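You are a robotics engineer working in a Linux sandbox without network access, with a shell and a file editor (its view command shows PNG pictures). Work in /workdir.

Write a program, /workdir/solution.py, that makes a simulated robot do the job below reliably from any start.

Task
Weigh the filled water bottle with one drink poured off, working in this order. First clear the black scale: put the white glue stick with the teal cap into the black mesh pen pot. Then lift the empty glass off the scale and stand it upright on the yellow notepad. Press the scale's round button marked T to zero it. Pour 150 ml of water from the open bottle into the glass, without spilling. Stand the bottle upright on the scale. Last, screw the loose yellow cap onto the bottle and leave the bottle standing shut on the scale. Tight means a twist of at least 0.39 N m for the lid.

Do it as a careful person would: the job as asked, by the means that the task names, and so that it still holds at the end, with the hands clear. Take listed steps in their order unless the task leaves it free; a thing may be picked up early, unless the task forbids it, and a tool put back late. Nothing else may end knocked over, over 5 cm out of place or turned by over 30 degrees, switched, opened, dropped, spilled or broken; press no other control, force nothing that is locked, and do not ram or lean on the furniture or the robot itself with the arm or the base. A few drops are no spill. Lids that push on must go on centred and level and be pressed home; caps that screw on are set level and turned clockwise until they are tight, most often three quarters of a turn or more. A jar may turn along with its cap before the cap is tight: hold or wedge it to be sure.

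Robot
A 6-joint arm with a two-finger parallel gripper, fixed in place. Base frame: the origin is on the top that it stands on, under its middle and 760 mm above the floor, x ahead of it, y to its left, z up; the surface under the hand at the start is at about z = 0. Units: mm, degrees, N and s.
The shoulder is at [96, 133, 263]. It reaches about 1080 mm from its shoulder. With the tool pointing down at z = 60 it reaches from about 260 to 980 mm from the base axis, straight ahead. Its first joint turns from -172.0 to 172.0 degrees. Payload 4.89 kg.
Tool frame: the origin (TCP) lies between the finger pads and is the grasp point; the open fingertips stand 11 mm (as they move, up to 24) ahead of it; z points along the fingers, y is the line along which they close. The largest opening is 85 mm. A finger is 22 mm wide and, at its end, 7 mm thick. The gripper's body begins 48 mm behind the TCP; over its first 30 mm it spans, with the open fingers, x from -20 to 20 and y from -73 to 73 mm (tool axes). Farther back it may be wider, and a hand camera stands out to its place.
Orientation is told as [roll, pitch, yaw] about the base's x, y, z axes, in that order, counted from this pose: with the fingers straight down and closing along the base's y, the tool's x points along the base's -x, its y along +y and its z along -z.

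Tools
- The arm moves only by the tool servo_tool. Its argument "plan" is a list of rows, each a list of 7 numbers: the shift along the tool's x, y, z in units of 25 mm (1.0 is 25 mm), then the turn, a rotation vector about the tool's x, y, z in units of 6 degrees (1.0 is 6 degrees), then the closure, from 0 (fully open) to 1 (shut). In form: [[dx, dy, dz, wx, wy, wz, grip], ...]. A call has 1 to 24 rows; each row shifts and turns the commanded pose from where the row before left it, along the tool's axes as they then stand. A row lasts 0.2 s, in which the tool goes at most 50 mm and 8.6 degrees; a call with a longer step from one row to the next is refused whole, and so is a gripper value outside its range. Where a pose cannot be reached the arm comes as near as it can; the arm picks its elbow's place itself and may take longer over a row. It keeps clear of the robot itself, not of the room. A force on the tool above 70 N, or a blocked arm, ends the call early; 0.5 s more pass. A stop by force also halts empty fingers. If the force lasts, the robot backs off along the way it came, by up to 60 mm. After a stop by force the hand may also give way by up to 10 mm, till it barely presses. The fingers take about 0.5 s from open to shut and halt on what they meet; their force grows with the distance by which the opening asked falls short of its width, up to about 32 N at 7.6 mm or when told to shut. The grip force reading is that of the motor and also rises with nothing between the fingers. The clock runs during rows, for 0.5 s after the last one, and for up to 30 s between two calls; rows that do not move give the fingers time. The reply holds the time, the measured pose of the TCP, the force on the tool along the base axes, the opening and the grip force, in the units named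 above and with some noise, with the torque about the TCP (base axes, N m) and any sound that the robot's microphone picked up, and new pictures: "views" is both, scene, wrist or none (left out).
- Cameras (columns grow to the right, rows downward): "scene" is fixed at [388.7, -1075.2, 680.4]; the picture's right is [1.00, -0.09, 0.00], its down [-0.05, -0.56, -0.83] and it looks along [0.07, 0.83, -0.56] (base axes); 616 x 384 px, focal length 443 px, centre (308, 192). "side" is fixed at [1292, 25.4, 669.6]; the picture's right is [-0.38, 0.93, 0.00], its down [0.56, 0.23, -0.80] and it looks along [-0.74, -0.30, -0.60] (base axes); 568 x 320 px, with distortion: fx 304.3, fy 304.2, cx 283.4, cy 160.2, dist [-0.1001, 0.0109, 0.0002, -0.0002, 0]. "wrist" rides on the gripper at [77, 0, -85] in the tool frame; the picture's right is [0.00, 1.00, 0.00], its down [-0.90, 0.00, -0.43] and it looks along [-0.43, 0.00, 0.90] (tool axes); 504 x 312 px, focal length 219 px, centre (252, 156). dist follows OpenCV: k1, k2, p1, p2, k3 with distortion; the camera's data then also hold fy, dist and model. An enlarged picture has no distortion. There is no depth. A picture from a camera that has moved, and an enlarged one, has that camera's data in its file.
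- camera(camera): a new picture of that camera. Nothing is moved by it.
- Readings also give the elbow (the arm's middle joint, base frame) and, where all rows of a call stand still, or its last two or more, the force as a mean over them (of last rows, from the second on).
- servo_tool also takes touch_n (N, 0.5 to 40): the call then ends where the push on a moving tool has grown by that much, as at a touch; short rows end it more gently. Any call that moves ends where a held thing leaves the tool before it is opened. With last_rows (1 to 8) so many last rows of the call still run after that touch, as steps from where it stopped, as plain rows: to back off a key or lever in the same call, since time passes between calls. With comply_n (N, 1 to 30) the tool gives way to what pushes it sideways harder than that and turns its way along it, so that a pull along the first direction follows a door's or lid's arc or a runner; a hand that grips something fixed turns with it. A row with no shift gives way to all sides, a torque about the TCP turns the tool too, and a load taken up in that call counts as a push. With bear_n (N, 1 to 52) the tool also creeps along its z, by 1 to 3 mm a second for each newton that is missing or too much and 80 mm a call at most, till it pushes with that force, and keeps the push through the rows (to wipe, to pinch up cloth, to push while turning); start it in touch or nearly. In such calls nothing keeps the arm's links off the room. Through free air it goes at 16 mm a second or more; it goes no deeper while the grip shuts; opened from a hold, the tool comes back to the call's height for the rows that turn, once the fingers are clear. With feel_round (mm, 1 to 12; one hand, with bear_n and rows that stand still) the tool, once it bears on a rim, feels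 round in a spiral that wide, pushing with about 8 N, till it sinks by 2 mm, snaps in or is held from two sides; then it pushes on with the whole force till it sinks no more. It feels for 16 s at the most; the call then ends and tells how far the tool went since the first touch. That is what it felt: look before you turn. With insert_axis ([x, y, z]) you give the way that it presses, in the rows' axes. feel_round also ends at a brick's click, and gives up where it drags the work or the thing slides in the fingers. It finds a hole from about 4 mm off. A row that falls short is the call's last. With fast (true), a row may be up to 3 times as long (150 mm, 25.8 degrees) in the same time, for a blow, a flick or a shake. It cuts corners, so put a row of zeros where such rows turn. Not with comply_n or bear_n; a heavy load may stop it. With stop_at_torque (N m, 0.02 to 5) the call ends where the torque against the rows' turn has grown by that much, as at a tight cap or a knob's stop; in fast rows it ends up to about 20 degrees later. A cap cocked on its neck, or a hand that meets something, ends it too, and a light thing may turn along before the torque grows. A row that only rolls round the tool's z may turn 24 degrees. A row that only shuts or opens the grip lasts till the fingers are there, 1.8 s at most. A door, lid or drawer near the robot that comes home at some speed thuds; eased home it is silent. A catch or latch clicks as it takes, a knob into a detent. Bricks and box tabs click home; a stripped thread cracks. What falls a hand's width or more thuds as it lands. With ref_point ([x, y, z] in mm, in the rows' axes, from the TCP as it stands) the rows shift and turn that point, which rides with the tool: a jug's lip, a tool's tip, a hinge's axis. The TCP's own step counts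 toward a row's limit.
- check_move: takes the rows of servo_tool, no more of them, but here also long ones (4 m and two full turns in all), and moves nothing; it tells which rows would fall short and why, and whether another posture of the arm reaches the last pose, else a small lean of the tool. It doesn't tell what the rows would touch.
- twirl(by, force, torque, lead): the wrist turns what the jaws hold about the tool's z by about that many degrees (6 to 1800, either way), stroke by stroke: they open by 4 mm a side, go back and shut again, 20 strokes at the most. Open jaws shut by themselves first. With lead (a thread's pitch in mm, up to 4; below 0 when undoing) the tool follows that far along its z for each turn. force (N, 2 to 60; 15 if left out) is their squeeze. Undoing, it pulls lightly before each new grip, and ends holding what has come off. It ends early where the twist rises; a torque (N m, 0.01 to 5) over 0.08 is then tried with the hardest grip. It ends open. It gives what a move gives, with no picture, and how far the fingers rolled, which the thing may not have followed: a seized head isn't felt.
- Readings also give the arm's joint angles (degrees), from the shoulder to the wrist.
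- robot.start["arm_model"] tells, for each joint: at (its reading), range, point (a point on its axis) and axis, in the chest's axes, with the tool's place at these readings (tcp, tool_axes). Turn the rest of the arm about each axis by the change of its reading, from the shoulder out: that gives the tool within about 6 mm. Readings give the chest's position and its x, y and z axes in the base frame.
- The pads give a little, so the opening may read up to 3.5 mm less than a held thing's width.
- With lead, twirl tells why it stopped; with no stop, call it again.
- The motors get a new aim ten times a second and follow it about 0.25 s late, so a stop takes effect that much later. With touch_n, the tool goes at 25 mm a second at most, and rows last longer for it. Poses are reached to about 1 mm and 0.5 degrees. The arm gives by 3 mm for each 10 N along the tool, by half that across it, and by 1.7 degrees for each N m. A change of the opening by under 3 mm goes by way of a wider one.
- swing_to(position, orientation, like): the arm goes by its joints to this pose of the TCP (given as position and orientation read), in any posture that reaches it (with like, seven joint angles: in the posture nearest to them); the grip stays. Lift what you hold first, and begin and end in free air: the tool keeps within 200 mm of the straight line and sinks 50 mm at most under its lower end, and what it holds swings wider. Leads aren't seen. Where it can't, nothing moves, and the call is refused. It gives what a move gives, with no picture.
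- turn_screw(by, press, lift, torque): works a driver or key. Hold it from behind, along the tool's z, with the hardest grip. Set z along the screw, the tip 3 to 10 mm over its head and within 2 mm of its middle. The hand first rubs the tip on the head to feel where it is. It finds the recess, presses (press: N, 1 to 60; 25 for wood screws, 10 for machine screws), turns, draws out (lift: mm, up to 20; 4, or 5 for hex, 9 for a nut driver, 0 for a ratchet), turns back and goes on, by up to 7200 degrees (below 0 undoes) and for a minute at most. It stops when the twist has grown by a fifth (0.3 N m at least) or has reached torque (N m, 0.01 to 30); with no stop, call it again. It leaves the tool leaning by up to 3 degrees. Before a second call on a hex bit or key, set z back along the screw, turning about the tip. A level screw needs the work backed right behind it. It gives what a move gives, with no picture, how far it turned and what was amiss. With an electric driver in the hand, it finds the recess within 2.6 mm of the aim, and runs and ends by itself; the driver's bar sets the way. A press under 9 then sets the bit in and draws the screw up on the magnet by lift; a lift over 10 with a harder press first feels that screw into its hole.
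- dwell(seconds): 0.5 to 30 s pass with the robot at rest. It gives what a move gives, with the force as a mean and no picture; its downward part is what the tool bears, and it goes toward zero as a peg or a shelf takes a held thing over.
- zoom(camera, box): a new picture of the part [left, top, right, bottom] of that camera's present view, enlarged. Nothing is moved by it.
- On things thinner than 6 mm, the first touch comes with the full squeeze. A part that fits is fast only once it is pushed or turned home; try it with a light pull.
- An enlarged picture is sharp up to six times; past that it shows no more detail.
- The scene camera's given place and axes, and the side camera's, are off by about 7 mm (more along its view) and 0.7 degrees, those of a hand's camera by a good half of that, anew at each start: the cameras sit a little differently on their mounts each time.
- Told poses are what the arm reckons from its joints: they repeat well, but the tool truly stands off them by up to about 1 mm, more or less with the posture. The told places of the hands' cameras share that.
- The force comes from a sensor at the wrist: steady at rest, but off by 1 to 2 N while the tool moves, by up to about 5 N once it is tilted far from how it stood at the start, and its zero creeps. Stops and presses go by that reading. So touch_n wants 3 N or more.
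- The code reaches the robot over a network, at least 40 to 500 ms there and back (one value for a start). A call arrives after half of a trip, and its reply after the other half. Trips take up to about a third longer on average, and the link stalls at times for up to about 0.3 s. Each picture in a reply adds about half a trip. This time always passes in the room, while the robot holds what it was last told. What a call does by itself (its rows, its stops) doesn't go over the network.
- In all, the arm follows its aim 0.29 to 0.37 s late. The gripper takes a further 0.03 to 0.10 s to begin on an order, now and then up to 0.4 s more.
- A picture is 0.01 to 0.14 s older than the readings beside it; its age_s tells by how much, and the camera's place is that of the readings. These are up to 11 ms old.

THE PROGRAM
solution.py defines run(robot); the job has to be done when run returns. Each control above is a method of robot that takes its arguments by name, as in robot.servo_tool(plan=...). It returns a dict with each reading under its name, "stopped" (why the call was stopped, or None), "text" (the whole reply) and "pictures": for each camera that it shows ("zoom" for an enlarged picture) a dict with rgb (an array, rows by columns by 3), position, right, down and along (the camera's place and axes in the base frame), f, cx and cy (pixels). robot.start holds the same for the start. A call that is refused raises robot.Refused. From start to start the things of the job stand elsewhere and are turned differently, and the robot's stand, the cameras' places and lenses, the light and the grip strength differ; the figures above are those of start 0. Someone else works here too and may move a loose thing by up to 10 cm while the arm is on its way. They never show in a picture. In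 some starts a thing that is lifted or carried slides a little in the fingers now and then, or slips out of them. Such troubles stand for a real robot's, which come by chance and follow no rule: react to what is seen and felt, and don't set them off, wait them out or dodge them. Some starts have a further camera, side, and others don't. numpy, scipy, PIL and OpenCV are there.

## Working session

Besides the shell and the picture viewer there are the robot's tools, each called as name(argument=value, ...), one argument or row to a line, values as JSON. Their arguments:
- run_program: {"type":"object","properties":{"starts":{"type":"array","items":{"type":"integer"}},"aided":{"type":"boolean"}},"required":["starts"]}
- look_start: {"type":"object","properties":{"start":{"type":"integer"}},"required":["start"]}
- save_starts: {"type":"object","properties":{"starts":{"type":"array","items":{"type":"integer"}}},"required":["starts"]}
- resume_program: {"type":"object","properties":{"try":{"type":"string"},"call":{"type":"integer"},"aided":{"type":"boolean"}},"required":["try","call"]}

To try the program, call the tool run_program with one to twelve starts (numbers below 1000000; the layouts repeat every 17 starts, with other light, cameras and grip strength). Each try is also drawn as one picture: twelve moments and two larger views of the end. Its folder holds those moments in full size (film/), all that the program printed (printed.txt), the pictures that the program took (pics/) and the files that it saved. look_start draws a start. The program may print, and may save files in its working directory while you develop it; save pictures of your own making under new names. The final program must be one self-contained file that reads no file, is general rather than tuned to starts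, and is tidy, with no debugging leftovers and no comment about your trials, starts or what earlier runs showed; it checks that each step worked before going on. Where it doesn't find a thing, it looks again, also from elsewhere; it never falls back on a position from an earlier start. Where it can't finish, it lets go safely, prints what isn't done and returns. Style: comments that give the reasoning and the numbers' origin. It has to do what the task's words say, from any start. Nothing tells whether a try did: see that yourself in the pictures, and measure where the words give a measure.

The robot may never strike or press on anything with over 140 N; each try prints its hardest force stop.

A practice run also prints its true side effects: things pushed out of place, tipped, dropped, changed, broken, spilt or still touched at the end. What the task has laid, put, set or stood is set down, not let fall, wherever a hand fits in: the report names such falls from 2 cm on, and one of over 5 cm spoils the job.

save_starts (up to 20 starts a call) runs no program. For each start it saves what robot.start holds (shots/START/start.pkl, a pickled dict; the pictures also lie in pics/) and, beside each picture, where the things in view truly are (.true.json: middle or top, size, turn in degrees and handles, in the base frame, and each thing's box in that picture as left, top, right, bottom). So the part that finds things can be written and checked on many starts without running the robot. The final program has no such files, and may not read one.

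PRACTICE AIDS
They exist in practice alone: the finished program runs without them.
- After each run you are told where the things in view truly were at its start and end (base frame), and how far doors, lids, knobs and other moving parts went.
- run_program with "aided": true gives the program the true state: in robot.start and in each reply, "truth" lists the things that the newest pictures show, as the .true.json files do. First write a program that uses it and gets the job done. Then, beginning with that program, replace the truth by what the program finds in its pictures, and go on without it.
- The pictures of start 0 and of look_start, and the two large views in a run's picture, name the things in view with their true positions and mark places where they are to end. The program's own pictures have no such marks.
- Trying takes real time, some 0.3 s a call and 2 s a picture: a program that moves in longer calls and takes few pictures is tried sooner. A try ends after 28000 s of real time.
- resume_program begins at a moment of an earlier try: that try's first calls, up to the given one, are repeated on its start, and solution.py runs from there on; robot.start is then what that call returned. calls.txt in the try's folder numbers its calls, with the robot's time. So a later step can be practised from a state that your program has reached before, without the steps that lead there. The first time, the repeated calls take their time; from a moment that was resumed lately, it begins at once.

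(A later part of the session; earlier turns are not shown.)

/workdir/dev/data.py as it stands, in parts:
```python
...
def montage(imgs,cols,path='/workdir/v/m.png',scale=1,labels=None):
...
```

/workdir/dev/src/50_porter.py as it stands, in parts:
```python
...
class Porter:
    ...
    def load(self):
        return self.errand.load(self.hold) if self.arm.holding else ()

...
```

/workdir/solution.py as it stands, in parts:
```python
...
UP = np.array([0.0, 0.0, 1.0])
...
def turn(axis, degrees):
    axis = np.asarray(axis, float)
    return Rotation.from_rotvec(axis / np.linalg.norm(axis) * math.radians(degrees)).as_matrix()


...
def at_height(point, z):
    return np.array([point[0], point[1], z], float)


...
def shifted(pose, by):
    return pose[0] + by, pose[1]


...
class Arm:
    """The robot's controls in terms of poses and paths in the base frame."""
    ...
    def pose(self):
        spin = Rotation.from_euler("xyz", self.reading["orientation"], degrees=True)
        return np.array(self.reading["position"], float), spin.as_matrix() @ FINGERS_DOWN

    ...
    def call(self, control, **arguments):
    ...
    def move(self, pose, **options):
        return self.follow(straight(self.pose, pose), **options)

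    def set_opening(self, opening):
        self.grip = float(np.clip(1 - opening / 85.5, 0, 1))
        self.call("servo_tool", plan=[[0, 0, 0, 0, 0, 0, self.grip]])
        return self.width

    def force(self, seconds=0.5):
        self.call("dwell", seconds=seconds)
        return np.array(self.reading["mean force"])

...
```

```bash
cd /workdir; grep -v picture runs/014_start9/log.txt | grep -v "^[0-9]* [0-9.]* sv  [0-9]* p" | cut -c1-210 | head -150
```

```text
# STEP stow_stick cpu 0.32
# saw scale [599.2, -312.9, 0.0] belief 1.36 err [-0.8, 2.1, 0.0]
# saw pad [825.2, -92.0, 0.0] belief 1.91 err [-0.3, 3.5, 0.0]
# saw pot [1050.5, -308.3, 0.0] belief 1.67 err [-0.5, 1.7, 0.0]
# mount [77.1, -0.2, -79.4] [-25.0, -0.3, 90.0]
# saw scale [599.6, -315.8, 0.0] belief 1.52 err [-0.4, -0.8, 0.0]
# saw pad [826.0, -96.2, 0.0] belief 2.1 err [0.4, -0.7, 0.0]
# saw pot [1052.6, -310.4, 0.0] belief 1.86 err [1.6, -0.4, 0.0]
# saw bottle [436.6, -253.3, 0.0] belief 1.38 err [-0.4, -0.3, 0.0]
# saw glass [561.5, -259.0, 18.0] belief 1.88 err [-0.5, -0.0, 0.0]
# saw stick [645.9, -349.9, 18.0] belief 1.79 err [-0.1, 0.1, 0.0]
# saw cap [228.9, -291.0, 0.0] belief 2.2 err [-1.1, -1.0, 0.0]
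# clutter 4892
# plan stick (45, True, False, 4) [100, -10]
# saw stick [645.6, -350.1, 18.0] belief 2.03 err [-0.4, -0.1, 0.0]
# saw stick [645.7, -350.0, 18.0] belief 2.01 err [-0.3, -0.0, 0.0]
45 83.3 sv touch_n=5 11 p 646.8,-357.9,119 o -0.2,45.1,-79.9 F 0.7,0.6,-0.5 M -0.05,0.09,0.12 w 51.9 0.0
#   held glue stick [-7.2, 0.7, 18.7] tilt 0
#   held glue stick [31.7, 215.5, 49.8] tilt 0
#   held glue stick [17.4, 62.2, 39.5] tilt 0
#   held glue stick [-35.1, -1.6, 44.5] tilt 0
#   held glue stick [-35.1, -1.6, 44.5] tilt 0
# saw pot [1052.6, -311.8, 0.0] belief 1.77 err [1.6, -1.8, 0.0]
#   held glue stick [-17.0, -1.9, 208.7] tilt 0
53 101.8 sv touch_n=3.5 9 p 1037,-309,112.8 o -0.3,44.9,169.9 F 0.1,0,-0.3 M 0.03,0.03,0.01 w 24.3 44.5
#   held glue stick [-51.0, -0.5, 61.7] tilt 0
54 104.3 sv touch_n=3.5 13 p 1036.7,-308.4,108.9 o -0.3,45,169.9 F 0.8,-1.2,-0.4 M 0.1,-0.07,0.1 w 24.3 44.6 | stopped in row 8: the force on the tool changed by as much as was asked; the commanded pose now lie
#   held glue stick [-37.5, -2.0, 47.1] tilt 0
# touch 3.77
# teal True
# STEP move_glass cpu 26.95
# plan glass (15, False, False, 14.0) [-120, -20]
# saw glass [561.7, -259.9, 18.0] belief 2.03 err [-0.3, -0.9, 0.0]
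# saw glass [561.9, -259.7, 18.0] belief 2.01 err [-0.1, -0.7, 0.0]
66 122.2 sv touch_n=5 10 p 562.1,-259.4,96 o 0,-14.8,-120.2 F -0.2,0.5,0.1 M -0.05,-0.04,0.03 w 85.2 0.1
#   held tumbler [-0.6, -0.6, 2.5] tilt 0
#   held tumbler [114.7, 86.1, -17.4] tilt 0
#   held tumbler [72.2, 141.6, -3.9] tilt 0
#   held tumbler [7.9, 0.6, 31.3] tilt 0
#   held tumbler [7.9, 0.6, 31.3] tilt 0
# saw pad [825.7, -97.4, 0.0] belief 1.58 err [0.2, -1.9, 0.0]
#   held tumbler [-3.5, 1.0, 82.1] tilt 0
74 138.9 sv touch_n=3.5 9 p 826.1,-97.2,93.5 o 0.1,-14.9,-20.1 F 0,0.3,-2.7 M -0.03,0.01,0 w 79.2 44.9
#   held tumbler [13.7, 1.4, 53.1] tilt 0
75 141.5 sv touch_n=3.5 13 p 826.7,-97.4,86.3 o 0.1,-14.9,-20.1 F 0.2,0.2,-1.6 M -0.05,0.02,-0.01 w 79.2 44.3 | stopped in row 10: the force on the tool changed by as much as was asked; the commanded pose now l
#   held tumbler [9.7, 1.4, 38.3] tilt 0
# touch 0.3
# saw glass [827.4, -97.9, 8.0] belief 2.2 err [0.4, -1.9, 0.0]
# STEP zero_scale cpu 28.02
# plan scale (0, False, False, 0) [-40]
# saw scale [599.6, -316.2, 0.0] belief 1.37 err [-0.4, -1.2, 0.0]
84 156.8 sv touch_n=6 13 p 655.1,-401.8,43.1 o 0,0,-40.1 F 0.1,1.5,2 M -0.21,0.07,0.02 w 0.0 34.4 | heard: click stopped in row 11: the force on the tool changed by as much as was asked; the commanded pose now 
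# STEP pour cpu 28.26
# plan bottle (70, True, False, 95.0) [130, (90, -90), 90]
# saw bottle [436.0, -252.9, 0.0] belief 2.2 err [-1.0, 0.1, 0.0]
# saw bottle [435.3, -253.1, 0.0] belief 2.51 err [-1.7, -0.1, 0.0]
94 175.0 sv touch_n=5 14 p 436,-253.5,118 o -0.9,69.7,-50.9 F 0,2.2,-0.7 M -0.08,0.04,0.26 w 84.9 0.1
#   held water bottle [30.2, -0.1, -9.1] tilt 1
#   held water bottle [-11.2, 0.7, 4.5] tilt 1
# in hand 83.48 84.04
#   held water bottle [-33.3, 241.9, -115.9] tilt 1
#   held water bottle [-11.0, -0.0, 4.6] tilt 1
#   held water bottle [-11.0, -0.0, 4.6] tilt 1
# saw glass [828.5, -96.5, 8.0] belief 1.91 err [1.5, -0.5, 0.0]
#   held water bottle [-11.0, -0.0, 4.6] tilt 1
# in hand 87.28 78.61
#   held water bottle [14.7, 33.8, 95.3] tilt 19
#   held water bottle [-46.1, 2.6, 10.6] tilt 60
#   held water bottle [-11.6, 0.1, 4.4] tilt 60
# in hand 87.76 78.53
#   held water bottle [-10.8, 0.6, 4.2] tilt 60
106 197.2 dw seconds=3  p 732.8,-96.7,135.5 o -83.4,29.1,-167 F 0.4,1.55,-4.74 M 0.01,-0.11,0.2 w 60.0 44.3
#   held water bottle [-11.2, 0.8, 4.0] tilt 60
#   held water bottle [-21.3, 13.2, 7.1] tilt 70
#   held water bottle [-12.2, -4.8, 3.8] tilt 77
#   held water bottle [-10.7, -6.5, 5.0] tilt 84
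110 208.9 dw seconds=1  p 728.1,-95.8,127 o -88.9,5.5,-168.4 F 0.47,2.22,-4.76 M 0.15,-0.07,0.24 w 60.0 45.2
#   held water bottle [-11.6, 0.7, 4.2] tilt 84
#   held water bottle [-10.6, -0.1, 4.0] tilt 85
112 212.3 dw seconds=1  p 728.5,-96.5,127.7 o -89,5,-168.9 F 0.36,2.1,-4.1 M 0.1,-0.07,0.17 w 60.0 44.8
#   held water bottle [-10.9, 0.8, 4.8] tilt 85
#   held water bottle [-10.8, -0.3, 4.7] tilt 85
114 215.7 dw seconds=1  p 728.6,-96.5,128.2 o -89.1,4.5,-168.4 F 0.72,1.34,-4.02 M 0.05,-0.07,0.17 w 60.0 45.0
#   held water bottle [-10.9, 0.2, 4.8] tilt 85
115 224.3 dw seconds=8  p 728.6,-96.5,128.2 o -89.1,4.5,-168.4 F 0.55,1.42,-3.53 M 0.01,-0.08,0.19 w 60.0 44.4
#   held water bottle [-10.9, 0.3, 4.8] tilt 85
#   held water bottle [-5.9, -1.3, 3.8] tilt 60
117 230.8 dw seconds=3  p 732.4,-96.6,135.6 o -83.7,29.2,-166.8 F -0.43,1.55,-3.44 M 0.01,-0.11,0.07 w 60.0 44.7
#   held water bottle [-11.5, 0.6, 5.0] tilt 60
#   held water bottle [12.4, -20.0, 0.2] tilt 8
#   held water bottle [-10.5, -33.5, -88.7] tilt 9
# STEP stand_bottle cpu 29.84
#   held water bottle [-42.6, -99.1, -106.0] tilt 0
#   held water bottle [-12.4, 0.1, 3.7] tilt 0
# in hand 87.51 75.72
#   held water bottle [-20.5, 0.1, 7.7] tilt 6
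123 245.7 sv touch_n=3.5 9 p 599.5,-298,151.9 o 1.8,75.6,-88.2 F -0.1,0.6,-3.6 M 0.04,0.01,0.04 w 59.7 43.7
#   held water bottle [-32.7, 0.7, 9.9] tilt 6
124 248.9 sv touch_n=3.5 14 p 599.5,-297.7,139.3 o 0.4,76,-90 F 0.6,0.8,-0.4 M 0,0.05,0.16 w 59.7 44.0 | stopped in row 13: the force on the tool changed by as much as was asked; the commanded pose now lies on 
#   held water bottle [-24.8, 0.3, 7.4] tilt 6
# touch -4.19
#   moved water bottle [600.0, -297.0, 126.0] -> [600.0, -286.0, 125.0] tilt 0 yaw -176.0
# saw bottle [600.1, -285.9, 18.0] belief 2.03 err [0.1, 0.1, 0.0]
# STEP screw_cap cpu 30.14
# plan cap (0, False, False, 0) [-80, 110]
# saw cap [229.8, -290.8, 0.0] belief 2.09 err [-0.2, -0.8, 0.0]
# saw cap [229.5, -291.2, 0.0] belief 1.98 err [-0.5, -1.2, 0.0]
137 268.4 sv touch_n=5 10 p 229.2,-290.7,25.3 o -0.1,0.2,-80 F -0.6,0.2,0.6 M -0.03,-0.08,0.01 w 51.9 0.2
#   held lid [0.9, 0.8, -20.6] tilt 0
#   held lid [-44.9, 87.2, -114.0] tilt 1
#   held lid [-121.0, 56.7, -41.1] tilt 0
#   held lid [-133.2, -68.1, -43.5] tilt 0
#   held lid [0.1, -0.7, 19.1] tilt 0
#   held lid [-0.3, 0.2, 19.1] tilt 0
# saw bottle [600.2, -286.4, 18.0] belief 2.15 err [0.2, -0.4, 0.0]
#   held lid [0.5, 0.6, 70.1] tilt 1
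146 290.0 sv touch_n=3.5 7 p 599.3,-285.8,258.1 o -0.3,0,110.1 F 1.1,0.2,0.3 M -0.03,0.15,0 w 31.2 44.6
#   held lid [-1.6, -0.5, 31.2] tilt 0
147 292.3 sv touch_n=3.5 13 p 600,-286.1,250.1 o -0.3,0,110.1 F 0.2,1.2,1.1 M -0.11,0.05,0.02 w 31.2 44.9 | stopped in row 8: the force on the tool changed by as much as was asked; the commanded pose now lies o
#   held lid [-0.5, -0.8, 27.1] tilt 0
# touch -0.1
148 296.3 sv bear_n=10 stop_at_torque=0.3 16 p 600.8,-286.7,249.3 o 0,-0.1,14.2 F 0.9,1.7,9 M 0.09,0.18,0.03 w 31.2 44.7
#   held lid [0.2, -0.9, 20.1] tilt 0
149 300.3 sv bear_n=10 stop_at_torque=0.3 16 p 600.7,-286.9,248.3 o 0.2,0.2,-81.7 F 0.9,1.2,10.4 M 0.1,0.1,0.03 w 31.2 45.1
#   held lid [-0.3, 0.6, 20.3] tilt 0
150 304.3 sv bear_n=10 stop_at_torque=0.3 16 p 601.1,-286.7,247.5 o -0.1,0.3,-177.9 F -1.2,1.3,11.3 M 0.08,0.05,0.09 w 31.2 44.4
#   held lid [0.8, 0.4, 20.3] tilt 0
# STEP tighten_cap cpu 30.78
155 314.3 sv touch_n=3.5 4 p 601,-286.4,266.1 o 0,0.2,-100.8 F -0.3,0.3,0.1 M -0.04,-0.05,0.01 w 21.3 0.0
156 316.8 sv touch_n=3.5 14 p 601.5,-286.9,259.3 o 0,0.2,-100.8 F 0.2,0.9,1.2 M -0.11,0.06,0.02 w 21.3 0.1 | stopped in row 9: the force on the tool changed by as much as was asked; the commanded pose now lies 
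# touch 1.38
157 320.4 sv bear_n=52 14 p 602.5,-288.1,258.4 o 0.3,-0.1,-100.7 F -3.62,4.08,43.51 M 0.09,0.4,0.01 w 22.8 6.9
159 323.8 dw seconds=0.5  p 602.8,-288.6,258.5 o 0.6,-0.1,-100.7 F -4.77,4.78,59.79 M 0.2,0.37,0.02 w 21.9 8.9
160 330.2 sv stop_at_torque=0.46 16 p 604.2,-290,257.9 o 1.3,0.5,-138.2 F 1.6,0.3,57.5 M -0.1,0.11,0.33 w 22.8 11.6
#   moved water bottle [603.0, -287.0, 125.0] -> [606.0, -290.0, 124.0] tilt 0 yaw 114.0
#   moved lid [603.0, -288.0, 228.0] -> [606.0, -290.0, 228.0] tilt 0 yaw -136.0
166 340.3 sv touch_n=3.5 4 p 604.3,-290.1,266.5 o 0.2,0.2,-100.7 F 0.2,1,-0.4 M -0.14,0.02,0.01 w 20.1 0.2
167 342.8 sv touch_n=3.5 14 p 604.3,-290.1,259.1 o 0.2,0.2,-100.7 F -0.2,0.8,0.8 M -0.09,0,0.01 w 20.4 0.1 | stopped in row 10: the force on the tool changed by as much as was asked; the commanded pose now lies
# touch 1.18
168 346.4 sv bear_n=52 14 p 605,-291.2,258.3 o 0.6,-0.2,-100.7 F -3.83,3.52,43.5 M 0.12,0.31,0 w 21.6 6.2
170 349.1 dw seconds=0.5  p 605.8,-291.9,258.1 o 0.9,-0.3,-100.7 F -5.27,3.76,59.04 M 0.11,0.3,0.01 w 22.5 8.8
171 354.7 sv stop_at_torque=0.46 16 p 607.6,-294,257.9 o 1.5,0.5,-138.2 F 1.1,-0.3,57.5 M -0.26,0.01,0.37 w 22.8 11.5
#   moved water bottle [607.0, -291.0, 125.0] -> [610.0, -296.0, 124.0] tilt 0 yaw 76.0
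#   moved lid [608.0, -292.0, 228.0] -> [610.0, -296.0, 228.0] tilt 0 yaw -173.0
#   moved lid [610.0, -296.0, 228.0] -> [607.0, -293.0, 229.0] tilt 1 yaw -174.0
#   moved lid [607.0, -293.0, 229.0] -> [610.0, -296.0, 228.0] tilt 0 yaw -174.0
177 364.9 sv touch_n=3.5 4 p 607.7,-294.1,266.1 o 0.2,0.4,-101 F 0,0.8,-0.5 M -0.11,0.01,-0.01 w 20.1 0.1
178 367.4 sv touch_n=3.5 14 p 607.8,-294.3,259.1 o 0.2,0.4,-101 F -0.2,0.3,0.6 M -0.01,0,0 w 20.4 0.4 | stopped in row 9: the force on the tool changed by as much as was asked; the commanded pose now lies on th
# touch 1.18
179 370.9 sv bear_n=52 14 p 609.2,-296.3,258.4 o 0.8,-0.1,-101 F -4.11,3.64,43.54 M 0.01,0.27,0 w 21.9 7.2
```

```bash
cd /workdir; for r in runs/012_start1 runs/013_start* runs/014_start10; do echo $r; grep -B2 "stop_at_torque=0.46" $r/log.txt | cut -c1-200; done; ls runs; 
```

```text
runs/012_start1
195 317.2 sv  4 p 654.5,-350.1,258.1 o 0,-0.5,-33.8 F -4,3.1,59.1 M 0.48,0.47,-0.01 w 19.2 6.1
196 318.4 dw   p 654.5,-350.1,258 o -0.1,-0.5,-33.8 F -4.28,3.47,59.18 M 0.39,0.42,0 w 19.2 6.7
197 322.5 sv stop_at_torque=0.46 16 p 656.3,-350.5,258.6 o 0.7,-0.6,-58.8 F 0.2,-0.2,5.6 M 0.16,0.08,-0.04 w 17.2 1.2 | stopped in row 12: the torque grew by the amount asked; the commanded pose is no
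runs/013_start0
216 291.9 sv  4 p 652.3,-348.5,258.1 o -0.1,-0.9,-33.9 F -3.7,4,59.9 M 0.38,0.28,0 w 23.6 8.6
217 292.9 dw   p 652.3,-348.6,258.1 o -0.1,-0.9,-33.9 F -3.79,4.24,59.81 M 0.33,0.21,-0.01 w 23.6 8.9
218 298.6 sv stop_at_torque=0.46 16 p 653.7,-349.7,259.1 o 0.6,-1,-69.9 F -1.3,-0.6,6.2 M 0.04,0.13,-0.04 w 20.7 1.0 | stopped in row 16: the torque grew by the amount asked; the commanded pose is now
runs/013_start2
191 328.4 sv  4 p 601.4,-349.1,257.8 o 0.2,-0.5,-34.1 F -3.2,4.9,60.1 M 0.37,0.17,0.01 w 24.0 8.6
192 329.7 dw   p 601.5,-348.8,257.7 o 0.1,-0.5,-34.1 F -3.42,4.71,60.08 M 0.31,0.17,0.01 w 24.0 8.4
193 334.3 sv stop_at_torque=0.46 16 p 602.7,-349.8,259 o 1,-0.7,-59.5 F 0,0.9,4.8 M -0.02,0.12,-0.04 w 20.8 0.1 | stopped in row 13: the torque grew by the amount asked; the commanded pose is now the 
runs/013_start3
194 310.1 sv  4 p 652.6,-348.2,256 o 0.1,-0.7,-33.9 F -3,5.3,58.6 M 0.42,0.29,-0.02 w 22.8 10.2
195 311.3 dw   p 652.6,-348.2,256 o 0.1,-0.7,-33.9 F -3.09,5.44,58.3 M 0.39,0.28,-0.01 w 22.8 10.6
196 317.4 sv stop_at_torque=0.46 16 p 653.1,-350.8,257 o 1.2,-0.7,-69.6 F -0.7,-0.3,7 M 0.08,0.02,-0.05 w 18.1 0.0 | stopped in row 16: the torque grew by the amount asked; the commanded pose is now t
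runs/013_start4
191 352.5 sv  4 p 652.8,-297.6,257.2 o 0.1,-0.7,-24.1 F -4.5,3.5,60.2 M 0.24,0.47,0.01 w 24.7 11.8
192 353.9 dw   p 652.8,-297.6,257.2 o 0,-0.8,-24.1 F -4.73,3.6,60.35 M 0.22,0.41,-0.01 w 24.7 12.3
193 357.7 sv stop_at_torque=0.46 16 p 653,-297.8,258.5 o 0.5,-1,-45.1 F -0.4,1.2,6.8 M -0.03,0.07,-0.05 w 20.9 0.1 | stopped in row 11: the torque grew by the amount asked; the commanded pose is now t
runs/013_start5
192 328.7 sv  4 p 603.2,-298,257.5 o -0.3,-0.8,-34.1 F -4,4.9,58.8 M 0,0.44,-0.01 w 23.9 9.7
193 330.0 dw   p 603.2,-298,257.5 o -0.3,-0.8,-34.1 F -3.99,4.64,58.5 M 0.05,0.41,0 w 23.9 9.1
194 335.3 sv stop_at_torque=0.46 16 p 604.5,-298.2,258.4 o 0.9,-0.8,-59.3 F 0.1,0.2,6.2 M 0.17,0.12,-0.03 w 20.0 0.1 | stopped in row 13: the torque grew by the amount asked; the commanded pose is now
runs/013_start6
215 314.9 sv  4 p 653.2,-350.8,255 o 0.1,-0.8,-33.7 F -3.3,3.2,58.2 M 0.13,0.07,0.02 w 31.0 33.9
216 316.0 dw   p 653.4,-350.7,255 o 0.1,-0.8,-33.7 F -2.81,3,58.36 M 0.13,0.04,0.02 w 31.0 34.0
217 322.0 sv stop_at_torque=0.46 16 p 653.2,-351.6,254.8 o 0.4,-0.9,-72 F -4.6,-1.8,57.8 M 0.08,0,0.12 w 31.7 33.3
runs/013_start7
196 358.0 sv  4 p 652.3,-348.1,257.8 o -0.1,-1.2,-34 F -5.4,4.7,58.8 M 0.18,0.17,0 w 22.8 7.6
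197 359.3 dw   p 652.3,-348.1,257.8 o -0.1,-1.2,-34 F -5.37,4.83,58.75 M 0.17,0.16,0 w 22.8 8.0
198 364.3 sv stop_at_torque=0.46 16 p 654.4,-347.9,258.7 o 0.9,-1.1,-58.9 F -0.2,1.4,6.5 M -0.03,-0.06,-0.02 w 20.8 2.0 | stopped in row 12: the torque grew by the amount asked; the commanded pose is 
runs/013_start8
193 315.1 sv  4 p 659,-354,257.6 o 0.2,-0.8,-33.8 F -5.1,4.3,59.8 M 0.36,0.2,0.01 w 23.2 8.3
194 316.4 dw   p 659,-354,257.6 o 0.2,-0.8,-33.8 F -5,4.35,59.67 M 0.33,0.19,0 w 23.2 8.2
195 322.1 sv stop_at_torque=0.46 16 p 660.9,-354.5,256.9 o 1.5,-1,-71.3 F 2.6,0.6,57.2 M 0.16,-0.08,0.34 w 24.4 12.1
runs/014_start10
228 470.2 sv  4 p 607.3,-303.4,257.9 o 1.6,-0.1,-101.3 F -3.2,3.7,58.3 M 0.13,-0.06,0.03 w 23.0 9.9
229 471.4 dw seconds=0.5  p 607.3,-303.4,257.9 o 1.6,-0.1,-101.3 F -3.1,3.45,58.39 M 0.21,-0.06,0.03 w 23.0 10.2
230 477.9 sv stop_at_torque=0.46 16 p 609.7,-302.6,257.7 o 2.4,0.7,-139.1 F 5.2,2.8,57 M -0.15,-0.27,0.21 w 22.7 7.8
--
239 496.7 sv  4 p 612.4,-304.6,256.7 o 1.6,-0.1,-101.3 F -3.1,4.2,59.1 M 0.13,0.03,0.03 w 24.8 15.2
240 497.9 dw seconds=0.5  p 612.5,-304.6,256.6 o 1.5,-0.1,-101.3 F -3.41,4.26,58.68 M 0.12,-0.01,0.03 w 25.2 15.8
241 504.7 sv stop_at_torque=0.46 16 p 614.2,-306.4,256.6 o 2.2,0.2,-138.8 F 2.9,-1.6,56.6 M -0.37,-0.15,0.41 w 24.5 14.7
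--
250 526.4 sv  4 p 615.7,-308.2,257.8 o 1.6,-1.2,-101.1 F -4.9,5.3,60.7 M 0.1,0.24,0.01 w 23.8 11.5
251 527.6 dw seconds=0.5  p 615.6,-308.4,258 o 1.7,-1.2,-101.1 F -4.76,4.41,60.59 M 0.11,0.23,0.01 w 23.8 11.0
252 532.9 sv stop_at_torque=0.46 16 p 618.8,-308.8,258.6 o 2.7,0,-126.7 F 1,0.9,6.4 M -0.02,0.15,-0.01 w 20.2 0.2 | stopped in row 12: the torque grew by the amount asked; the commanded pose is now th
002_start0
003_start0
003_start3
004_start6
005_start7
006_start7
007_start7
008_start7
009_start7
010_start7
011_start0
011_start1
012_start0
012_start1
013_start0
013_start2
013_start3
013_start4
013_start5
013_start6
013_start7
013_start8
014_start10
014_start9
```

```bash
cd /workdir; for r in runs/00[2-9]* runs/01[01]*; do echo "== $r"; grep -h -E "stop_at_torque|twirl" $r/log.txt $r/printed.txt 2>/dev/null | cut -c1-190 | tail -9; done | head -120
```

```text
== runs/002_start0
== runs/003_start0
== runs/003_start3
== runs/004_start6
== runs/005_start7
== runs/006_start7
== runs/007_start7
181 381.2 sv bear_n=10 stop_at_torque=0.5 5 p 650.9,-347.7,249.6 o 0.1,0,40.1 F -2,2.3,10.7 M -0.09,0.04,0.04 w 31.6 35.2
183 383.8 sv bear_n=10 stop_at_torque=0.5 5 p 650.7,-347.4,249.2 o -0.1,0,10.2 F -1.6,1.8,10.7 M -0.02,0.02,0.04 w 31.6 34.6
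185 386.4 sv bear_n=10 stop_at_torque=0.5 5 p 650.8,-348,248.8 o -0.1,0,-19.8 F -1.2,1.7,8.9 M -0.05,0.04,0.03 w 31.6 34.9
187 388.9 sv bear_n=10 stop_at_torque=0.5 5 p 650.8,-348,248.5 o -0.2,-0.1,-49.7 F -1.6,1.7,8.6 M -0.06,0.02,0.03 w 31.6 34.7
189 391.6 sv bear_n=10 stop_at_torque=0.5 5 p 650.6,-348,248 o 0,-0.1,-79.9 F -2,1.7,10.9 M -0.13,0.17,0.03 w 31.6 34.5
191 394.2 sv bear_n=10 stop_at_torque=0.5 5 p 650.6,-347.9,247.7 o -0.2,-0.1,-110 F -1.7,1.7,8.6 M -0.05,0,0.03 w 31.6 34.4
193 396.8 sv bear_n=10 stop_at_torque=0.5 5 p 650.7,-348.2,247.4 o -0.2,-0.1,-139.9 F -1.6,2.1,10.2 M -0.03,0.09,0.04 w 31.6 34.6
195 399.4 sv bear_n=10 stop_at_torque=0.5 5 p 650.4,-348.3,247.3 o -0.1,-0.1,-169.8 F -1.1,1.3,9.9 M -0.04,-0.02,0.09 w 31.6 34.9
197 402.1 sv bear_n=10 stop_at_torque=0.5 5 p 650.9,-348,247.3 o -0.1,0,160.1 F -0.6,1.4,9.7 M -0.09,0.06,0.1 w 31.6 34.7
== runs/008_start7
== runs/009_start7
245 494.8 sv bear_n=30 stop_at_torque=0.45 8 p 653.5,-352.8,257.8 o -0.9,0.4,66.6 F -2.1,1.2,29.9 M -0.08,-0.13,0.22 w 23.2 4.5
247 499.2 sv bear_n=30 stop_at_torque=0.45 8 p 653.1,-352.8,257.8 o -0.9,-0.2,42.8 F -0.6,1.3,30.5 M -0.02,0.01,0.23 w 23.2 4.7
251 507.7 sv bear_n=52 stop_at_torque=0.45 8 p 655,-354.3,257.3 o -1.5,-0.7,18.7 F 0.5,0.9,50.8 M -0.25,-0.05,0.36 w 25.2 10.2
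253 512.5 sv bear_n=52 stop_at_torque=0.45 8 p 654.7,-354.5,257.3 o -1.3,-1.2,-5.2 F -2.5,0.3,51.5 M -0.3,0.04,0.39 w 24.8 9.3
258 521.2 sv stop_at_torque=0.45 8 p 654.9,-354.9,258.3 o -1.3,-1.4,-28.7 F -0.7,0.3,6.8 M 0,-0.01,-0.01 w 22.0 0.0 | stopped in row 8: the torque grew by the amount asked; the commanded pos
260 525.2 sv stop_at_torque=0.45 8 p 655,-354.9,259.4 o -0.6,-1.7,-52.9 F -1.7,1.1,6.9 M 0,-0.19,0.02 w 22.0 0.3
== runs/010_start7
== runs/011_start0
== runs/011_start1
```

```bash
cd /workdir; sed -n 148,160p runs/014_start9/calls.txt | cut -c1-200; python3 - <<'EOF'
import pickle
S=pickle.load(open('/workdir/runs/014_start9/shots.pkl','rb'))
print(S[-1]['truth']['lid']); print(S[-1]['truth']['water bottle']); print(S[-1]['truth']['tumbler']); print(S[-1]['truth'].get('kitchen scale'))
EOF
grep keys runs/014_start9/log.txt; grep -v picture runs/014_start10/log.txt | grep -v "held " | awk '/STEP zero_scale/,/STEP pour/' | grep -E "^#|touch_n" | cut -c1-200;  grep -v picture runs/014_start10/log.txt | awk '/STEP stand_bottle/,/END/' | grep -v "held " | grep -E "^#|touch_n|bear" | cut -c1-200
```

```text
148 296.3 s servo_tool
149 300.3 s servo_tool
150 304.3 s servo_tool
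151 306.1 s servo_tool
152 308.0 s servo_tool
153 309.2 s servo_tool
154 312.7 s servo_tool
155 314.3 s servo_tool
156 316.8 s servo_tool
157 320.4 s servo_tool
158 322.6 s servo_tool
159 323.8 s dwell
160 330.2 s servo_tool
{'name': 'lid', 'centre': [613.0, -303.0, 228.0], 'size': [32.0, 32.0, 13.0], 'yaw': 148.0, 'tilt': 0, 'foot_top_z': [222.0, 235.0]}
{'name': 'water bottle', 'centre': [613.0, -303.0, 125.0], 'size': [64.0, 64.0, 213.0], 'yaw': 37.0, 'tilt': 0, 'foot_top_z': [18.0, 231.0]}
{'name': 'tumbler', 'centre': [827.0, -96.0, 54.0], 'size': [80.0, 78.0, 92.0], 'yaw': -37.0, 'tilt': 0, 'foot_top_z': [8.0, 100.0]}
{'name': 'kitchen scale', 'centre': [600.0, -315.0, 9.0], 'size': [170.0, 220.0, 18.0], 'yaw': 0.0, 'tilt': 0, 'foot_top_z': [0.0, 18.0]}
# keys servo_tool ['stopped', 'text', 'time_s', 'position', 'orientation', 'ft_force', 'mean force', 'moment', 'width', 'grip_force', 'joint angles', 'elbow', "joints allow a turn about the tool's z of", 'chest position', 'chest axes', 'truth', 'pictures']
# keys servo_tool ['stopped', 'text', 'time_s', 'position', 'orientation', 'ft_force', 'moment', 'width', 'grip_force', 'joint angles', 'elbow', "joints allow a turn about the tool's z of", 'chest position', 'chest axes', 'truth', 'pictures']
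# keys camera ['stopped', 'text', 'taken', 'truth', 'pictures']
# STEP zero_scale cpu 30.6
# plan scale (0, False, False, 0) [-60]
# saw scale [599.3, -315.4, 0.0] belief 1.21 err [-0.7, -0.4, 0.0]
83 161.3 sv touch_n=6 13 p 543.9,-229.5,42.1 o 0.1,0.2,-59.9 F 0.6,0,0.9 M 0.01,0.11,0.02 w 0.0 21.8 | stopped in row 12: the force on the tool changed by as much as was asked; the commanded pose now 
# TROUBLE Trouble the scale's button did not click
# saw scale [599.7, -314.8, 0.0] belief 1.63 err [-0.3, 0.2, 0.0]
# saw pad [824.5, -95.2, 0.0] belief 1.91 err [-1.1, 0.3, 0.0]
# saw pot [747.3, -288.9, 0.0] belief 1.72 err [0.3, 1.1, 0.0]
# saw bottle [315.0, -244.6, 0.0] belief 1.37 err [-1.0, -1.6, 0.0]
# saw glass [825.9, -93.7, 8.0] belief 1.44 err [-1.1, 2.3, 0.0]
# saw cap [228.9, -291.5, 0.0] belief 1.65 err [-1.1, -1.5, 0.0]
# plan scale (0, False, False, 0) [-60]
# saw scale [599.2, -315.7, 0.0] belief 1.22 err [-0.8, -0.7, 0.0]
116 222.9 sv touch_n=6 13 p 543.6,-230.5,42 o 0.1,-0.2,-59.8 F 0.5,0.4,0.9 M -0.02,0.1,0.03 w 0.0 24.0 | stopped in row 11: the force on the tool changed by as much as was asked; the commanded pose no
# TROUBLE Trouble the scale's button did not click
# saw scale [599.6, -315.2, 0.0] belief 1.63 err [-0.4, -0.2, 0.0]
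# saw pad [824.8, -94.8, 0.0] belief 1.91 err [-0.7, 0.7, 0.0]
# saw pot [747.5, -288.8, 0.0] belief 1.73 err [0.5, 1.2, 0.0]
# saw bottle [315.5, -244.8, 0.0] belief 1.34 err [-0.5, -1.8, 0.0]
# saw glass [825.7, -93.5, 8.0] belief 1.44 err [-1.3, 2.5, 0.0]
# saw cap [229.0, -291.5, 0.0] belief 1.65 err [-1.0, -1.5, 0.0]
# plan scale (0, False, False, 0) [-60]
# saw scale [599.7, -315.1, 0.0] belief 1.23 err [-0.3, -0.1, 0.0]
149 282.2 sv touch_n=6 13 p 655.6,-401,43.1 o 0.2,0,-60 F -0.1,0,3.1 M 0.01,0.05,0.02 w 0.0 22.0 | heard: click stopped in row 11: the force on the tool changed by as much as was asked; the commanded 
# STEP pour cpu 40.67
# STEP stand_bottle cpu 43.03
# in hand 94.36 82.73
191 386.8 sv touch_n=3.5 9 p 599.8,-296.8,145.8 o 0.9,82.9,140.8 F 2.2,-1.6,1.3 M 0.33,0.39,0.17 w 59.8 31.4
192 389.5 sv touch_n=3.5 14 p 599.9,-297,136.7 o 0.8,83,140.8 F 2.5,-1.7,3.6 M 0.34,0.38,0.15 w 59.8 31.9 | stopped in row 10: the force on the tool changed by as much as was asked; the commanded pose
# touch 0.01
#   moved water bottle [600.0, -297.0, 126.0] -> [604.0, -300.0, 125.0] tilt 0 yaw 89.0
# saw bottle [604.8, -301.8, 18.0] belief 2.08 err [0.8, -1.8, 0.0]
# STEP screw_cap cpu 43.37
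# plan cap (0, False, False, 0) [-80, 110]
# saw cap [229.6, -289.9, 0.0] belief 2.04 err [-0.4, 0.1, 0.0]
# saw cap [229.3, -290.3, 0.0] belief 2.04 err [-0.7, -0.3, 0.0]
207 415.4 sv touch_n=5 10 p 228.9,-290.5,25.6 o 0.5,-0.3,-79.8 F 0.4,0.3,0.3 M -0.03,0.06,0.01 w 52.6 0.0
# saw bottle [604.7, -300.7, 18.0] belief 1.9 err [0.7, -0.7, 0.0]
216 437.2 sv touch_n=3.5 7 p 604.6,-301.3,258.3 o 0.2,0.1,110.3 F 0.6,-0.1,-0.1 M 0.02,0.12,0.02 w 31.3 31.8
217 439.7 sv touch_n=3.5 14 p 605.2,-300.2,250.1 o -0.2,-0.2,110.3 F 0.6,0.3,0.6 M -0.04,0.14,0.03 w 31.3 32.2 | stopped in row 9: the force on the tool changed by as much as was asked; the commanded 
# touch -0.1
218 443.7 sv bear_n=10 stop_at_torque=0.3 16 p 605.3,-300.4,248.9 o -0.2,-0.2,14 F -0.1,0.9,9.4 M -0.04,0.14,0.04 w 31.3 31.6
219 447.8 sv bear_n=10 stop_at_torque=0.3 16 p 604.8,-300.7,247.9 o 0.1,-0.1,-82 F 0.1,0.1,8.9 M -0.1,0.3,0.03 w 31.3 31.7
220 451.8 sv bear_n=10 stop_at_torque=0.3 16 p 605.2,-300.9,247.2 o -0.3,-0.1,-177.8 F -0.3,0.8,11.3 M 0.11,0.24,0.1 w 31.3 31.3
# STEP tighten_cap cpu 44.03
225 461.8 sv touch_n=3.5 4 p 605.8,-300.6,266 o 0.2,0.2,-101.2 F 0.7,-0.1,0.7 M 0.02,0.13,0 w 21.2 0.1
226 464.3 sv touch_n=3.5 14 p 605.2,-300.8,259.2 o 0.1,0.3,-101.2 F 0.4,0.4,1 M -0.02,0.06,0.01 w 21.2 0.0 | stopped in row 9: the force on the tool changed by as much as was asked; the commanded pose
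# touch 1.28
227 468.6 sv bear_n=52 14 p 606.9,-302.7,258.2 o 1.1,0,-101.3 F -3.25,3.17,44.78 M 0.12,0.1,0.01 w 22.7 8.4
#   moved water bottle [605.0, -301.0, 125.0] -> [608.0, -302.0, 125.0] tilt 1 yaw 45.0
#   moved lid [605.0, -301.0, 228.0] -> [610.0, -303.0, 229.0] tilt 1 yaw -98.0
#   moved water bottle [608.0, -303.0, 125.0] -> [614.0, -304.0, 125.0] tilt 1 yaw 14.0
#   moved lid [612.0, -305.0, 228.0] -> [609.0, -303.0, 229.0] tilt 2 yaw -136.0
#   moved water bottle [612.0, -303.0, 125.0] -> [615.0, -304.0, 125.0] tilt 0 yaw 13.0
#   moved lid [609.0, -303.0, 229.0] -> [615.0, -304.0, 228.0] tilt 0 yaw -136.0
236 488.9 sv touch_n=3.5 4 p 609.9,-302.4,266.7 o 0,0.1,-101.4 F 0.2,0.4,0.3 M -0.06,0.03,0 w 20.5 0.2
237 491.4 sv touch_n=3.5 14 p 610.1,-302.4,258.9 o 0,0.1,-101.4 F 0.5,0.2,0.9 M -0.02,0.11,0.02 w 20.5 0.0 | stopped in row 9: the force on the tool changed by as much as was asked; the commanded pose
# touch 0.98
238 495.1 sv bear_n=52 14 p 612.2,-304.5,256.9 o 1.6,0,-101.3 F -1.76,3.01,43.45 M 0.07,-0.12,0.02 w 24.5 13.2
#   moved water bottle [616.0, -305.0, 125.0] -> [617.0, -310.0, 124.0] tilt 0 yaw -19.0
#   moved lid [616.0, -306.0, 228.0] -> [617.0, -310.0, 228.0] tilt 0 yaw -173.0
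247 517.9 sv touch_n=3.5 4 p 614.2,-306.2,266.1 o 0.8,-0.4,-101.1 F 0.4,0.2,0.5 M -0.02,0.07,0.02 w 20.9 0.0
248 520.5 sv touch_n=3.5 14 p 614.5,-306.3,259.1 o 0.7,-0.4,-101.1 F 0.8,0.2,1.2 M -0.02,0.16,0.03 w 20.9 0.0 | stopped in row 9: the force on the tool changed by as much as was asked; the commanded p
# touch 1.18
249 524.1 sv bear_n=52 14 p 615.4,-307.8,257.8 o 1.6,-1.1,-101.1 F -3.6,3.72,43.74 M 0.01,0.26,0.01 w 23.8 9.0
#   moved water bottle [619.0, -312.0, 125.0] -> [623.0, -314.0, 125.0] tilt 0 yaw -43.0
# END {'stick': ([746.0, -289.0, 53.0], 0), 'pot': ([747.0, -290.0, 49.0], 0), 'glass': ([827.0, -96.0, 54.0], 0), 'pad': ([825.0, -85.0, 4.0], 0), 'bottle': ([623.0, -314.0, 125.0], 0), 'cap': ([623.
```

```bash
cd /workdir/dev; cat > exp_head.py <<'EOF'

def T(r, name):
    for t in r.get('truth') or []:
        if t['name'] == name: return t
def show(arm, tag):
    r = arm.reading
    print(tag, 'p', r['position'], 'o', r['orientation'], 'F', r.get('mean force') if tag.startswith('dw') else r['ft_force'], 'M', r['moment'], 'w', r['width'], (r['stopped'] or '')[:45])
def yaws(arm):
    r = arm.robot.camera(camera='scene'); b, l = T(r, 'water bottle'), T(r, 'lid')
    print('   bottle', b and (b['centre'], b['yaw'], b['tilt']), 'lid', l and (l['centre'], l['yaw']), 'rel', b and l and (l['yaw'] - b['yaw']) % 360)
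def nudge(arm, shift, rows=2, **k):
    arm.call('servo_tool', plan=[[*(arm.pose[1].T @ shift / 25 / rows), 0, 0, 0, arm.grip]] * rows + [[0, 0, 0, 0, 0, 0, arm.grip]] * 3, **k)
    return np.array(arm.reading['mean force'])
EOF
cat > x1.py <<'EOF'
def run(robot):
    arm = Arm(robot); arm.grip = 1 - 52 / 85.5
    top = at_height(arm.pose[0], 258)
    arm.move((top + 12 * UP, arm.pose[1]), speed=50)
    arm.set_opening(21)
    arm.move((top + 10 * UP, arm.pose[1] @ turn(UP, -140)), spin=40)
    zero = arm.force(); show(arm, 'dw free')
    arm.move((top - 8 * UP, arm.pose[1]), speed=8, touch_n=3.5); show(arm, 'touch'); yaws(arm)
    f = arm.force() - zero
    for want in (20, 40, 55, 63, 66, 66):
        f = nudge(arm, np.array([0.3 * f[0], 0.3 * f[1], -0.25 * (want - f[2])])) - zero; show(arm, 'dw press')
    yaws(arm)
    for i in range(8):
        arm.call('servo_tool', plan=[[0, 0, 0, 0, 0, 0.5, arm.grip]] * 2); show(arm, 'turn')
        f = arm.force(1) - zero; show(arm, 'dw')
        if i % 2: yaws(arm)
    arm.move(shifted(arm.pose, 60 * UP), speed=50); yaws(arm)
EOF
cat src/[123]*.py exp_head.py x1.py > ../solution.py
```

```text
(no output)
```

resume_program(
  try="014_start9",
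  call=151,
  aided=true,
)

```text
start 9: the program ran to its end; ended at 357 s after 36 calls; force stops 0; side effects: none; picture: runs/015_start9/film.png
truly, at the start (base frame, mm): glue stick middle [646.0, -350.0, 67.0], turned 53.0 degrees; empty pen pot middle [1051.0, -310.0, 49.0], turned 160.0 degrees; tumbler middle [562.0, -259.0, 64.0], turned -137.0 degrees; small notepad middle [825.0, -85.0, 4.0], turned 3.0 degrees; kitchen scale tare button middle [655.0, -401.0, 19.0], slid to -0.0 (shut 0.0, open 2.0); water bottle middle [437.0, -253.0, 107.0], turned -139.0 degrees; kitchen scale pan top [600.0, -297.0, 18.0], turned 0.0 degrees; thank you stamp middle [415.0, -70.0, 35.0], turned -27.0 degrees; well done stamp middle [410.0, -140.0, 35.0], turned 14.0 degrees; purple flower stamp middle [371.0, 42.0, 26.0], turned 75.0 degrees; blue moon stamp middle [319.0, 58.0, 26.0], turned 50.0 degrees; blank sheet middle [625.0, -35.0, 0.0], its own corners [[520.0, -183.0, 0.0], [730.0, -184.0, 0.0], [730.0, 113.0, 0.0], [520.0, 113.0, 0.0]], 100% lying open; lid of the green ink pad middle [300.0, -115.0, 10.0], turned -3.0 degrees; stamp tray middle [320.0, 50.0, 9.0], turned 0.0 degrees; green ink pad middle [298.0, -115.0, 6.0], turned -3.0 degrees; orange sun stamp middle [267.0, 42.0, 26.0], turned 25.0 degrees
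truly, at the end (base frame, mm): glue stick middle [1044.0, -308.0, 53.0], turned -60.0 degrees; empty pen pot middle [1051.0, -310.0, 49.0], turned 160.0 degrees; tumbler middle [827.0, -96.0, 54.0], turned -37.0 degrees; small notepad middle [825.0, -85.0, 4.0], turned 3.0 degrees; kitchen scale tare button middle [655.0, -401.0, 19.0], slid to -0.0 (shut 0.0, open 2.0); water bottle middle [603.0, -285.0, 125.0], turned 106.0 degrees; kitchen scale pan top [600.0, -297.0, 18.0], turned 0.0 degrees; lid middle [603.0, -285.0, 228.0], turned -145.0 degrees; kitchen scale middle [600.0, -315.0, 9.0], turned 0.0 degrees; well done stamp middle [410.0, -140.0, 35.0], turned 14.0 degrees; blank sheet middle [625.0, -35.0, 0.0], its own corners [[520.0, -183.0, 0.0], [730.0, -184.0, 0.0], [730.0, 113.0, 0.0], [520.0, 113.0, 0.0]], 100% lying open; thank you stamp middle [415.0, -70.0, 35.0], turned -27.0 degrees; lid of the green ink pad middle [300.0, -115.0, 10.0], turned -3.0 degrees; green ink pad middle [298.0, -115.0, 6.0], turned -3.0 degrees
truly, parts that move: kitchen scale tare button slides from 0 (shut) to 2 (open) mm: -0 at the start, -0 to 1.5 on the way, -0 at the end; spray bottle trigger turns from 0 (shut) to 20 (open) degrees: -0 at the start, -0 to -0 on the way, -0 at the end
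06, 0.19, 0.0] w 22.5 
dw press p [601.9, -286.9, 258.2] o [0.3, -0.7, -38.1] F [-2.86, 3.14, 50.72] M [-0.02, 0.25, 0.01] w 22.8 
dw press p [601.6, -286.9, 258.1] o [0.2, -1.0, -38.2] F [-1.94, 2.08, 59.36] M [-0.04, 0.29, 0.0] w 23.1 
dw press p [601.1, -286.2, 258.2] o [-0.2, -1.2, -38.2] F [0.07, 0.79, 60.8] M [0.02, 0.27, -0.01] w 21.9 
   bottle ([602.0, -286.0, 124.0], 140.0, 0) lid ([601.0, -286.0, 228.0], -98.0) rel 122.0
turn p [601.7, -286.4, 258.3] o [-0.1, -1.0, -43.5] F [-1.3, 1.4, 60.9] M [0.03, 0.22, 0.24] w 21.9 
dw p [601.5, -286.2, 258.3] o [-0.1, -1.0, -43.8] F [-0.34, 0.67, 60.89] M [0.0, 0.23, 0.1] w 21.9 
turn p [601.2, -286.3, 258.3] o [0.4, -1.3, -49.2] F [-1.3, 0.0, 60.9] M [0.05, 0.34, 0.36] w 21.9 
dw p [601.2, -286.4, 258.3] o [0.4, -1.3, -49.6] F [-1.29, -0.4, 60.87] M [0.09, 0.33, 0.15] w 21.9 
   bottle ([602.0, -286.0, 124.0], 138.0, 0) lid ([602.0, -286.0, 228.0], -110.0) rel 112.0
turn p [600.8, -286.0, 258.0] o [0.6, -1.2, -55.1] F [-1.2, 0.2, 60.7] M [-0.04, 0.19, 0.44] w 21.9 
dw p [600.8, -286.0, 258.0] o [0.6, -1.2, -55.6] F [-1.21, 0.36, 59.93] M [-0.06, 0.2, 0.18] w 22.5 
turn p [601.3, -286.1, 258.0] o [0.6, -1.1, -61.1] F [-1.7, 0.7, 60.3] M [0.17, 0.25, 0.44] w 21.9 
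dw p [601.3, -286.1, 258.0] o [0.6, -1.1, -61.5] F [-1.46, 0.67, 60.34] M [0.19, 0.32, 0.17] w 22.5 
   bottle ([602.0, -285.0, 124.0], 130.0, 0) lid ([602.0, -285.0, 228.0], -121.0) rel 109.0
turn p [601.0, -285.7, 258.0] o [0.8, -1.1, -66.8] F [-1.1, 0.4, 61.4] M [0.13, 0.33, 0.46] w 22.5 
dw p [601.0, -285.7, 257.9] o [0.8, -1.1, -67.3] F [-1.15, 0.5, 60.88] M [0.18, 0.23, 0.19] w 22.5 
turn p [601.5, -285.8, 258.1] o [0.8, -0.9, -73.0] F [-2.0, 0.7, 61.0] M [0.22, 0.19, 0.45] w 22.5 
dw p [601.5, -285.9, 258.0] o [0.8, -0.9, -73.5] F [-1.71, 1.1, 60.66] M [0.17, 0.21, 0.19] w 22.5 
   bottle ([602.0, -285.0, 124.0], 118.0, 0) lid ([603.0, -285.0, 228.0], -133.0) rel 109.0
turn p [601.7, -285.8, 258.0] o [0.8, -1.1, -78.9] F [-1.2, 2.1, 60.5] M [0.08, 0.12, 0.45] w 22.5 
dw p [601.6, -285.8, 258.0] o [0.9, -1.0, -79.4] F [-0.89, 2.16, 60.56] M [0.1, 0.18, 0.19] w 22.5 
turn p [601.4, -285.9, 258.0] o [1.0, -0.7, -85.1] F [0.4, 1.6, 60.9] M [-0.02, 0.2, 0.41] w 22.5 
dw p [601.2, -285.9, 258.0] o [1.1, -0.7, -85.6] F [0.36, 1.43, 60.38] M [0.04, 0.18, 0.19] w 22.8 
   bottle ([603.0, -285.0, 124.0], 106.0, 0) lid ([603.0, -285.0, 228.0], -145.0) rel 109.0
   bottle ([603.0, -285.0, 125.0], 106.0, 0) lid ([603.0, -285.0, 228.0], -145.0) rel 109.0
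```

```bash
cd /workdir; head -12 runs/015_start9/printed.txt | cut -c1-170; cd dev; cat > v1.py <<'EOF'
from vz import *
ims=[];labs=[]
for run in ('014_start9','014_start10'):
    for s in load(run,'.*bottle_in_hand'):
        ims.append(s['pic']['rgb']); labs.append('%s %s'%(s['tag'][:14],np.round(s['hold'][0:4:3],0)))
montage(ims,4,labels=labs,scale=0.8)
EOF
python3 v1.py
```

```text
dw free p [600.5, -286.1, 268.4] o [0.3, 0.0, -38.1] F [-0.3, 0.31, -0.43] M [-0.02, -0.07, 0.0] w 21.3 
touch p [601.1, -286.8, 259.4] o [0.3, 0.1, -38.1] F [0.0, 1.5, 0.7] M [-0.19, 0.04, 0.01] w 21.3 stopped in row 11: the force on the tool chan
   bottle ([601.0, -286.0, 125.0], 140.0, 0) lid ([601.0, -286.0, 228.0], -98.0) rel 122.0
dw press p [601.2, -286.9, 259.1] o [0.3, -0.1, -38.1] F [-0.43, 1.47, 10.43] M [-0.08, 0.14, 0.0] w 21.3 
dw press p [601.7, -287.0, 258.5] o [0.3, -0.3, -38.1] F [-1.5, 2.04, 24.8] M [-0.01, 0.13, 0.01] w 21.6 
dw press p [601.8, -287.0, 258.3] o [0.3, -0.6, -38.1] F [-2.45, 2.44, 39.63] M [0.06, 0.19, 0.0] w 22.5 
dw press p [601.9, -286.9, 258.2] o [0.3, -0.7, -38.1] F [-2.86, 3.14, 50.72] M [-0.02, 0.25, 0.01] w 22.8 
dw press p [601.6, -286.9, 258.1] o [0.2, -1.0, -38.2] F [-1.94, 2.08, 59.36] M [-0.04, 0.29, 0.0] w 23.1 
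dw press p [601.1, -286.2, 258.2] o [-0.2, -1.2, -38.2] F [0.07, 0.79, 60.8] M [0.02, 0.27, -0.01] w 21.9 
   bottle ([602.0, -286.0, 124.0], 140.0, 0) lid ([601.0, -286.0, 228.0], -98.0) rel 122.0
turn p [601.7, -286.4, 258.3] o [-0.1, -1.0, -43.5] F [-1.3, 1.4, 60.9] M [0.03, 0.22, 0.24] w 21.9 
dw p [601.5, -286.2, 258.3] o [-0.1, -1.0, -43.8] F [-0.34, 0.67, 60.89] M [0.0, 0.23, 0.1] w 21.9 
```

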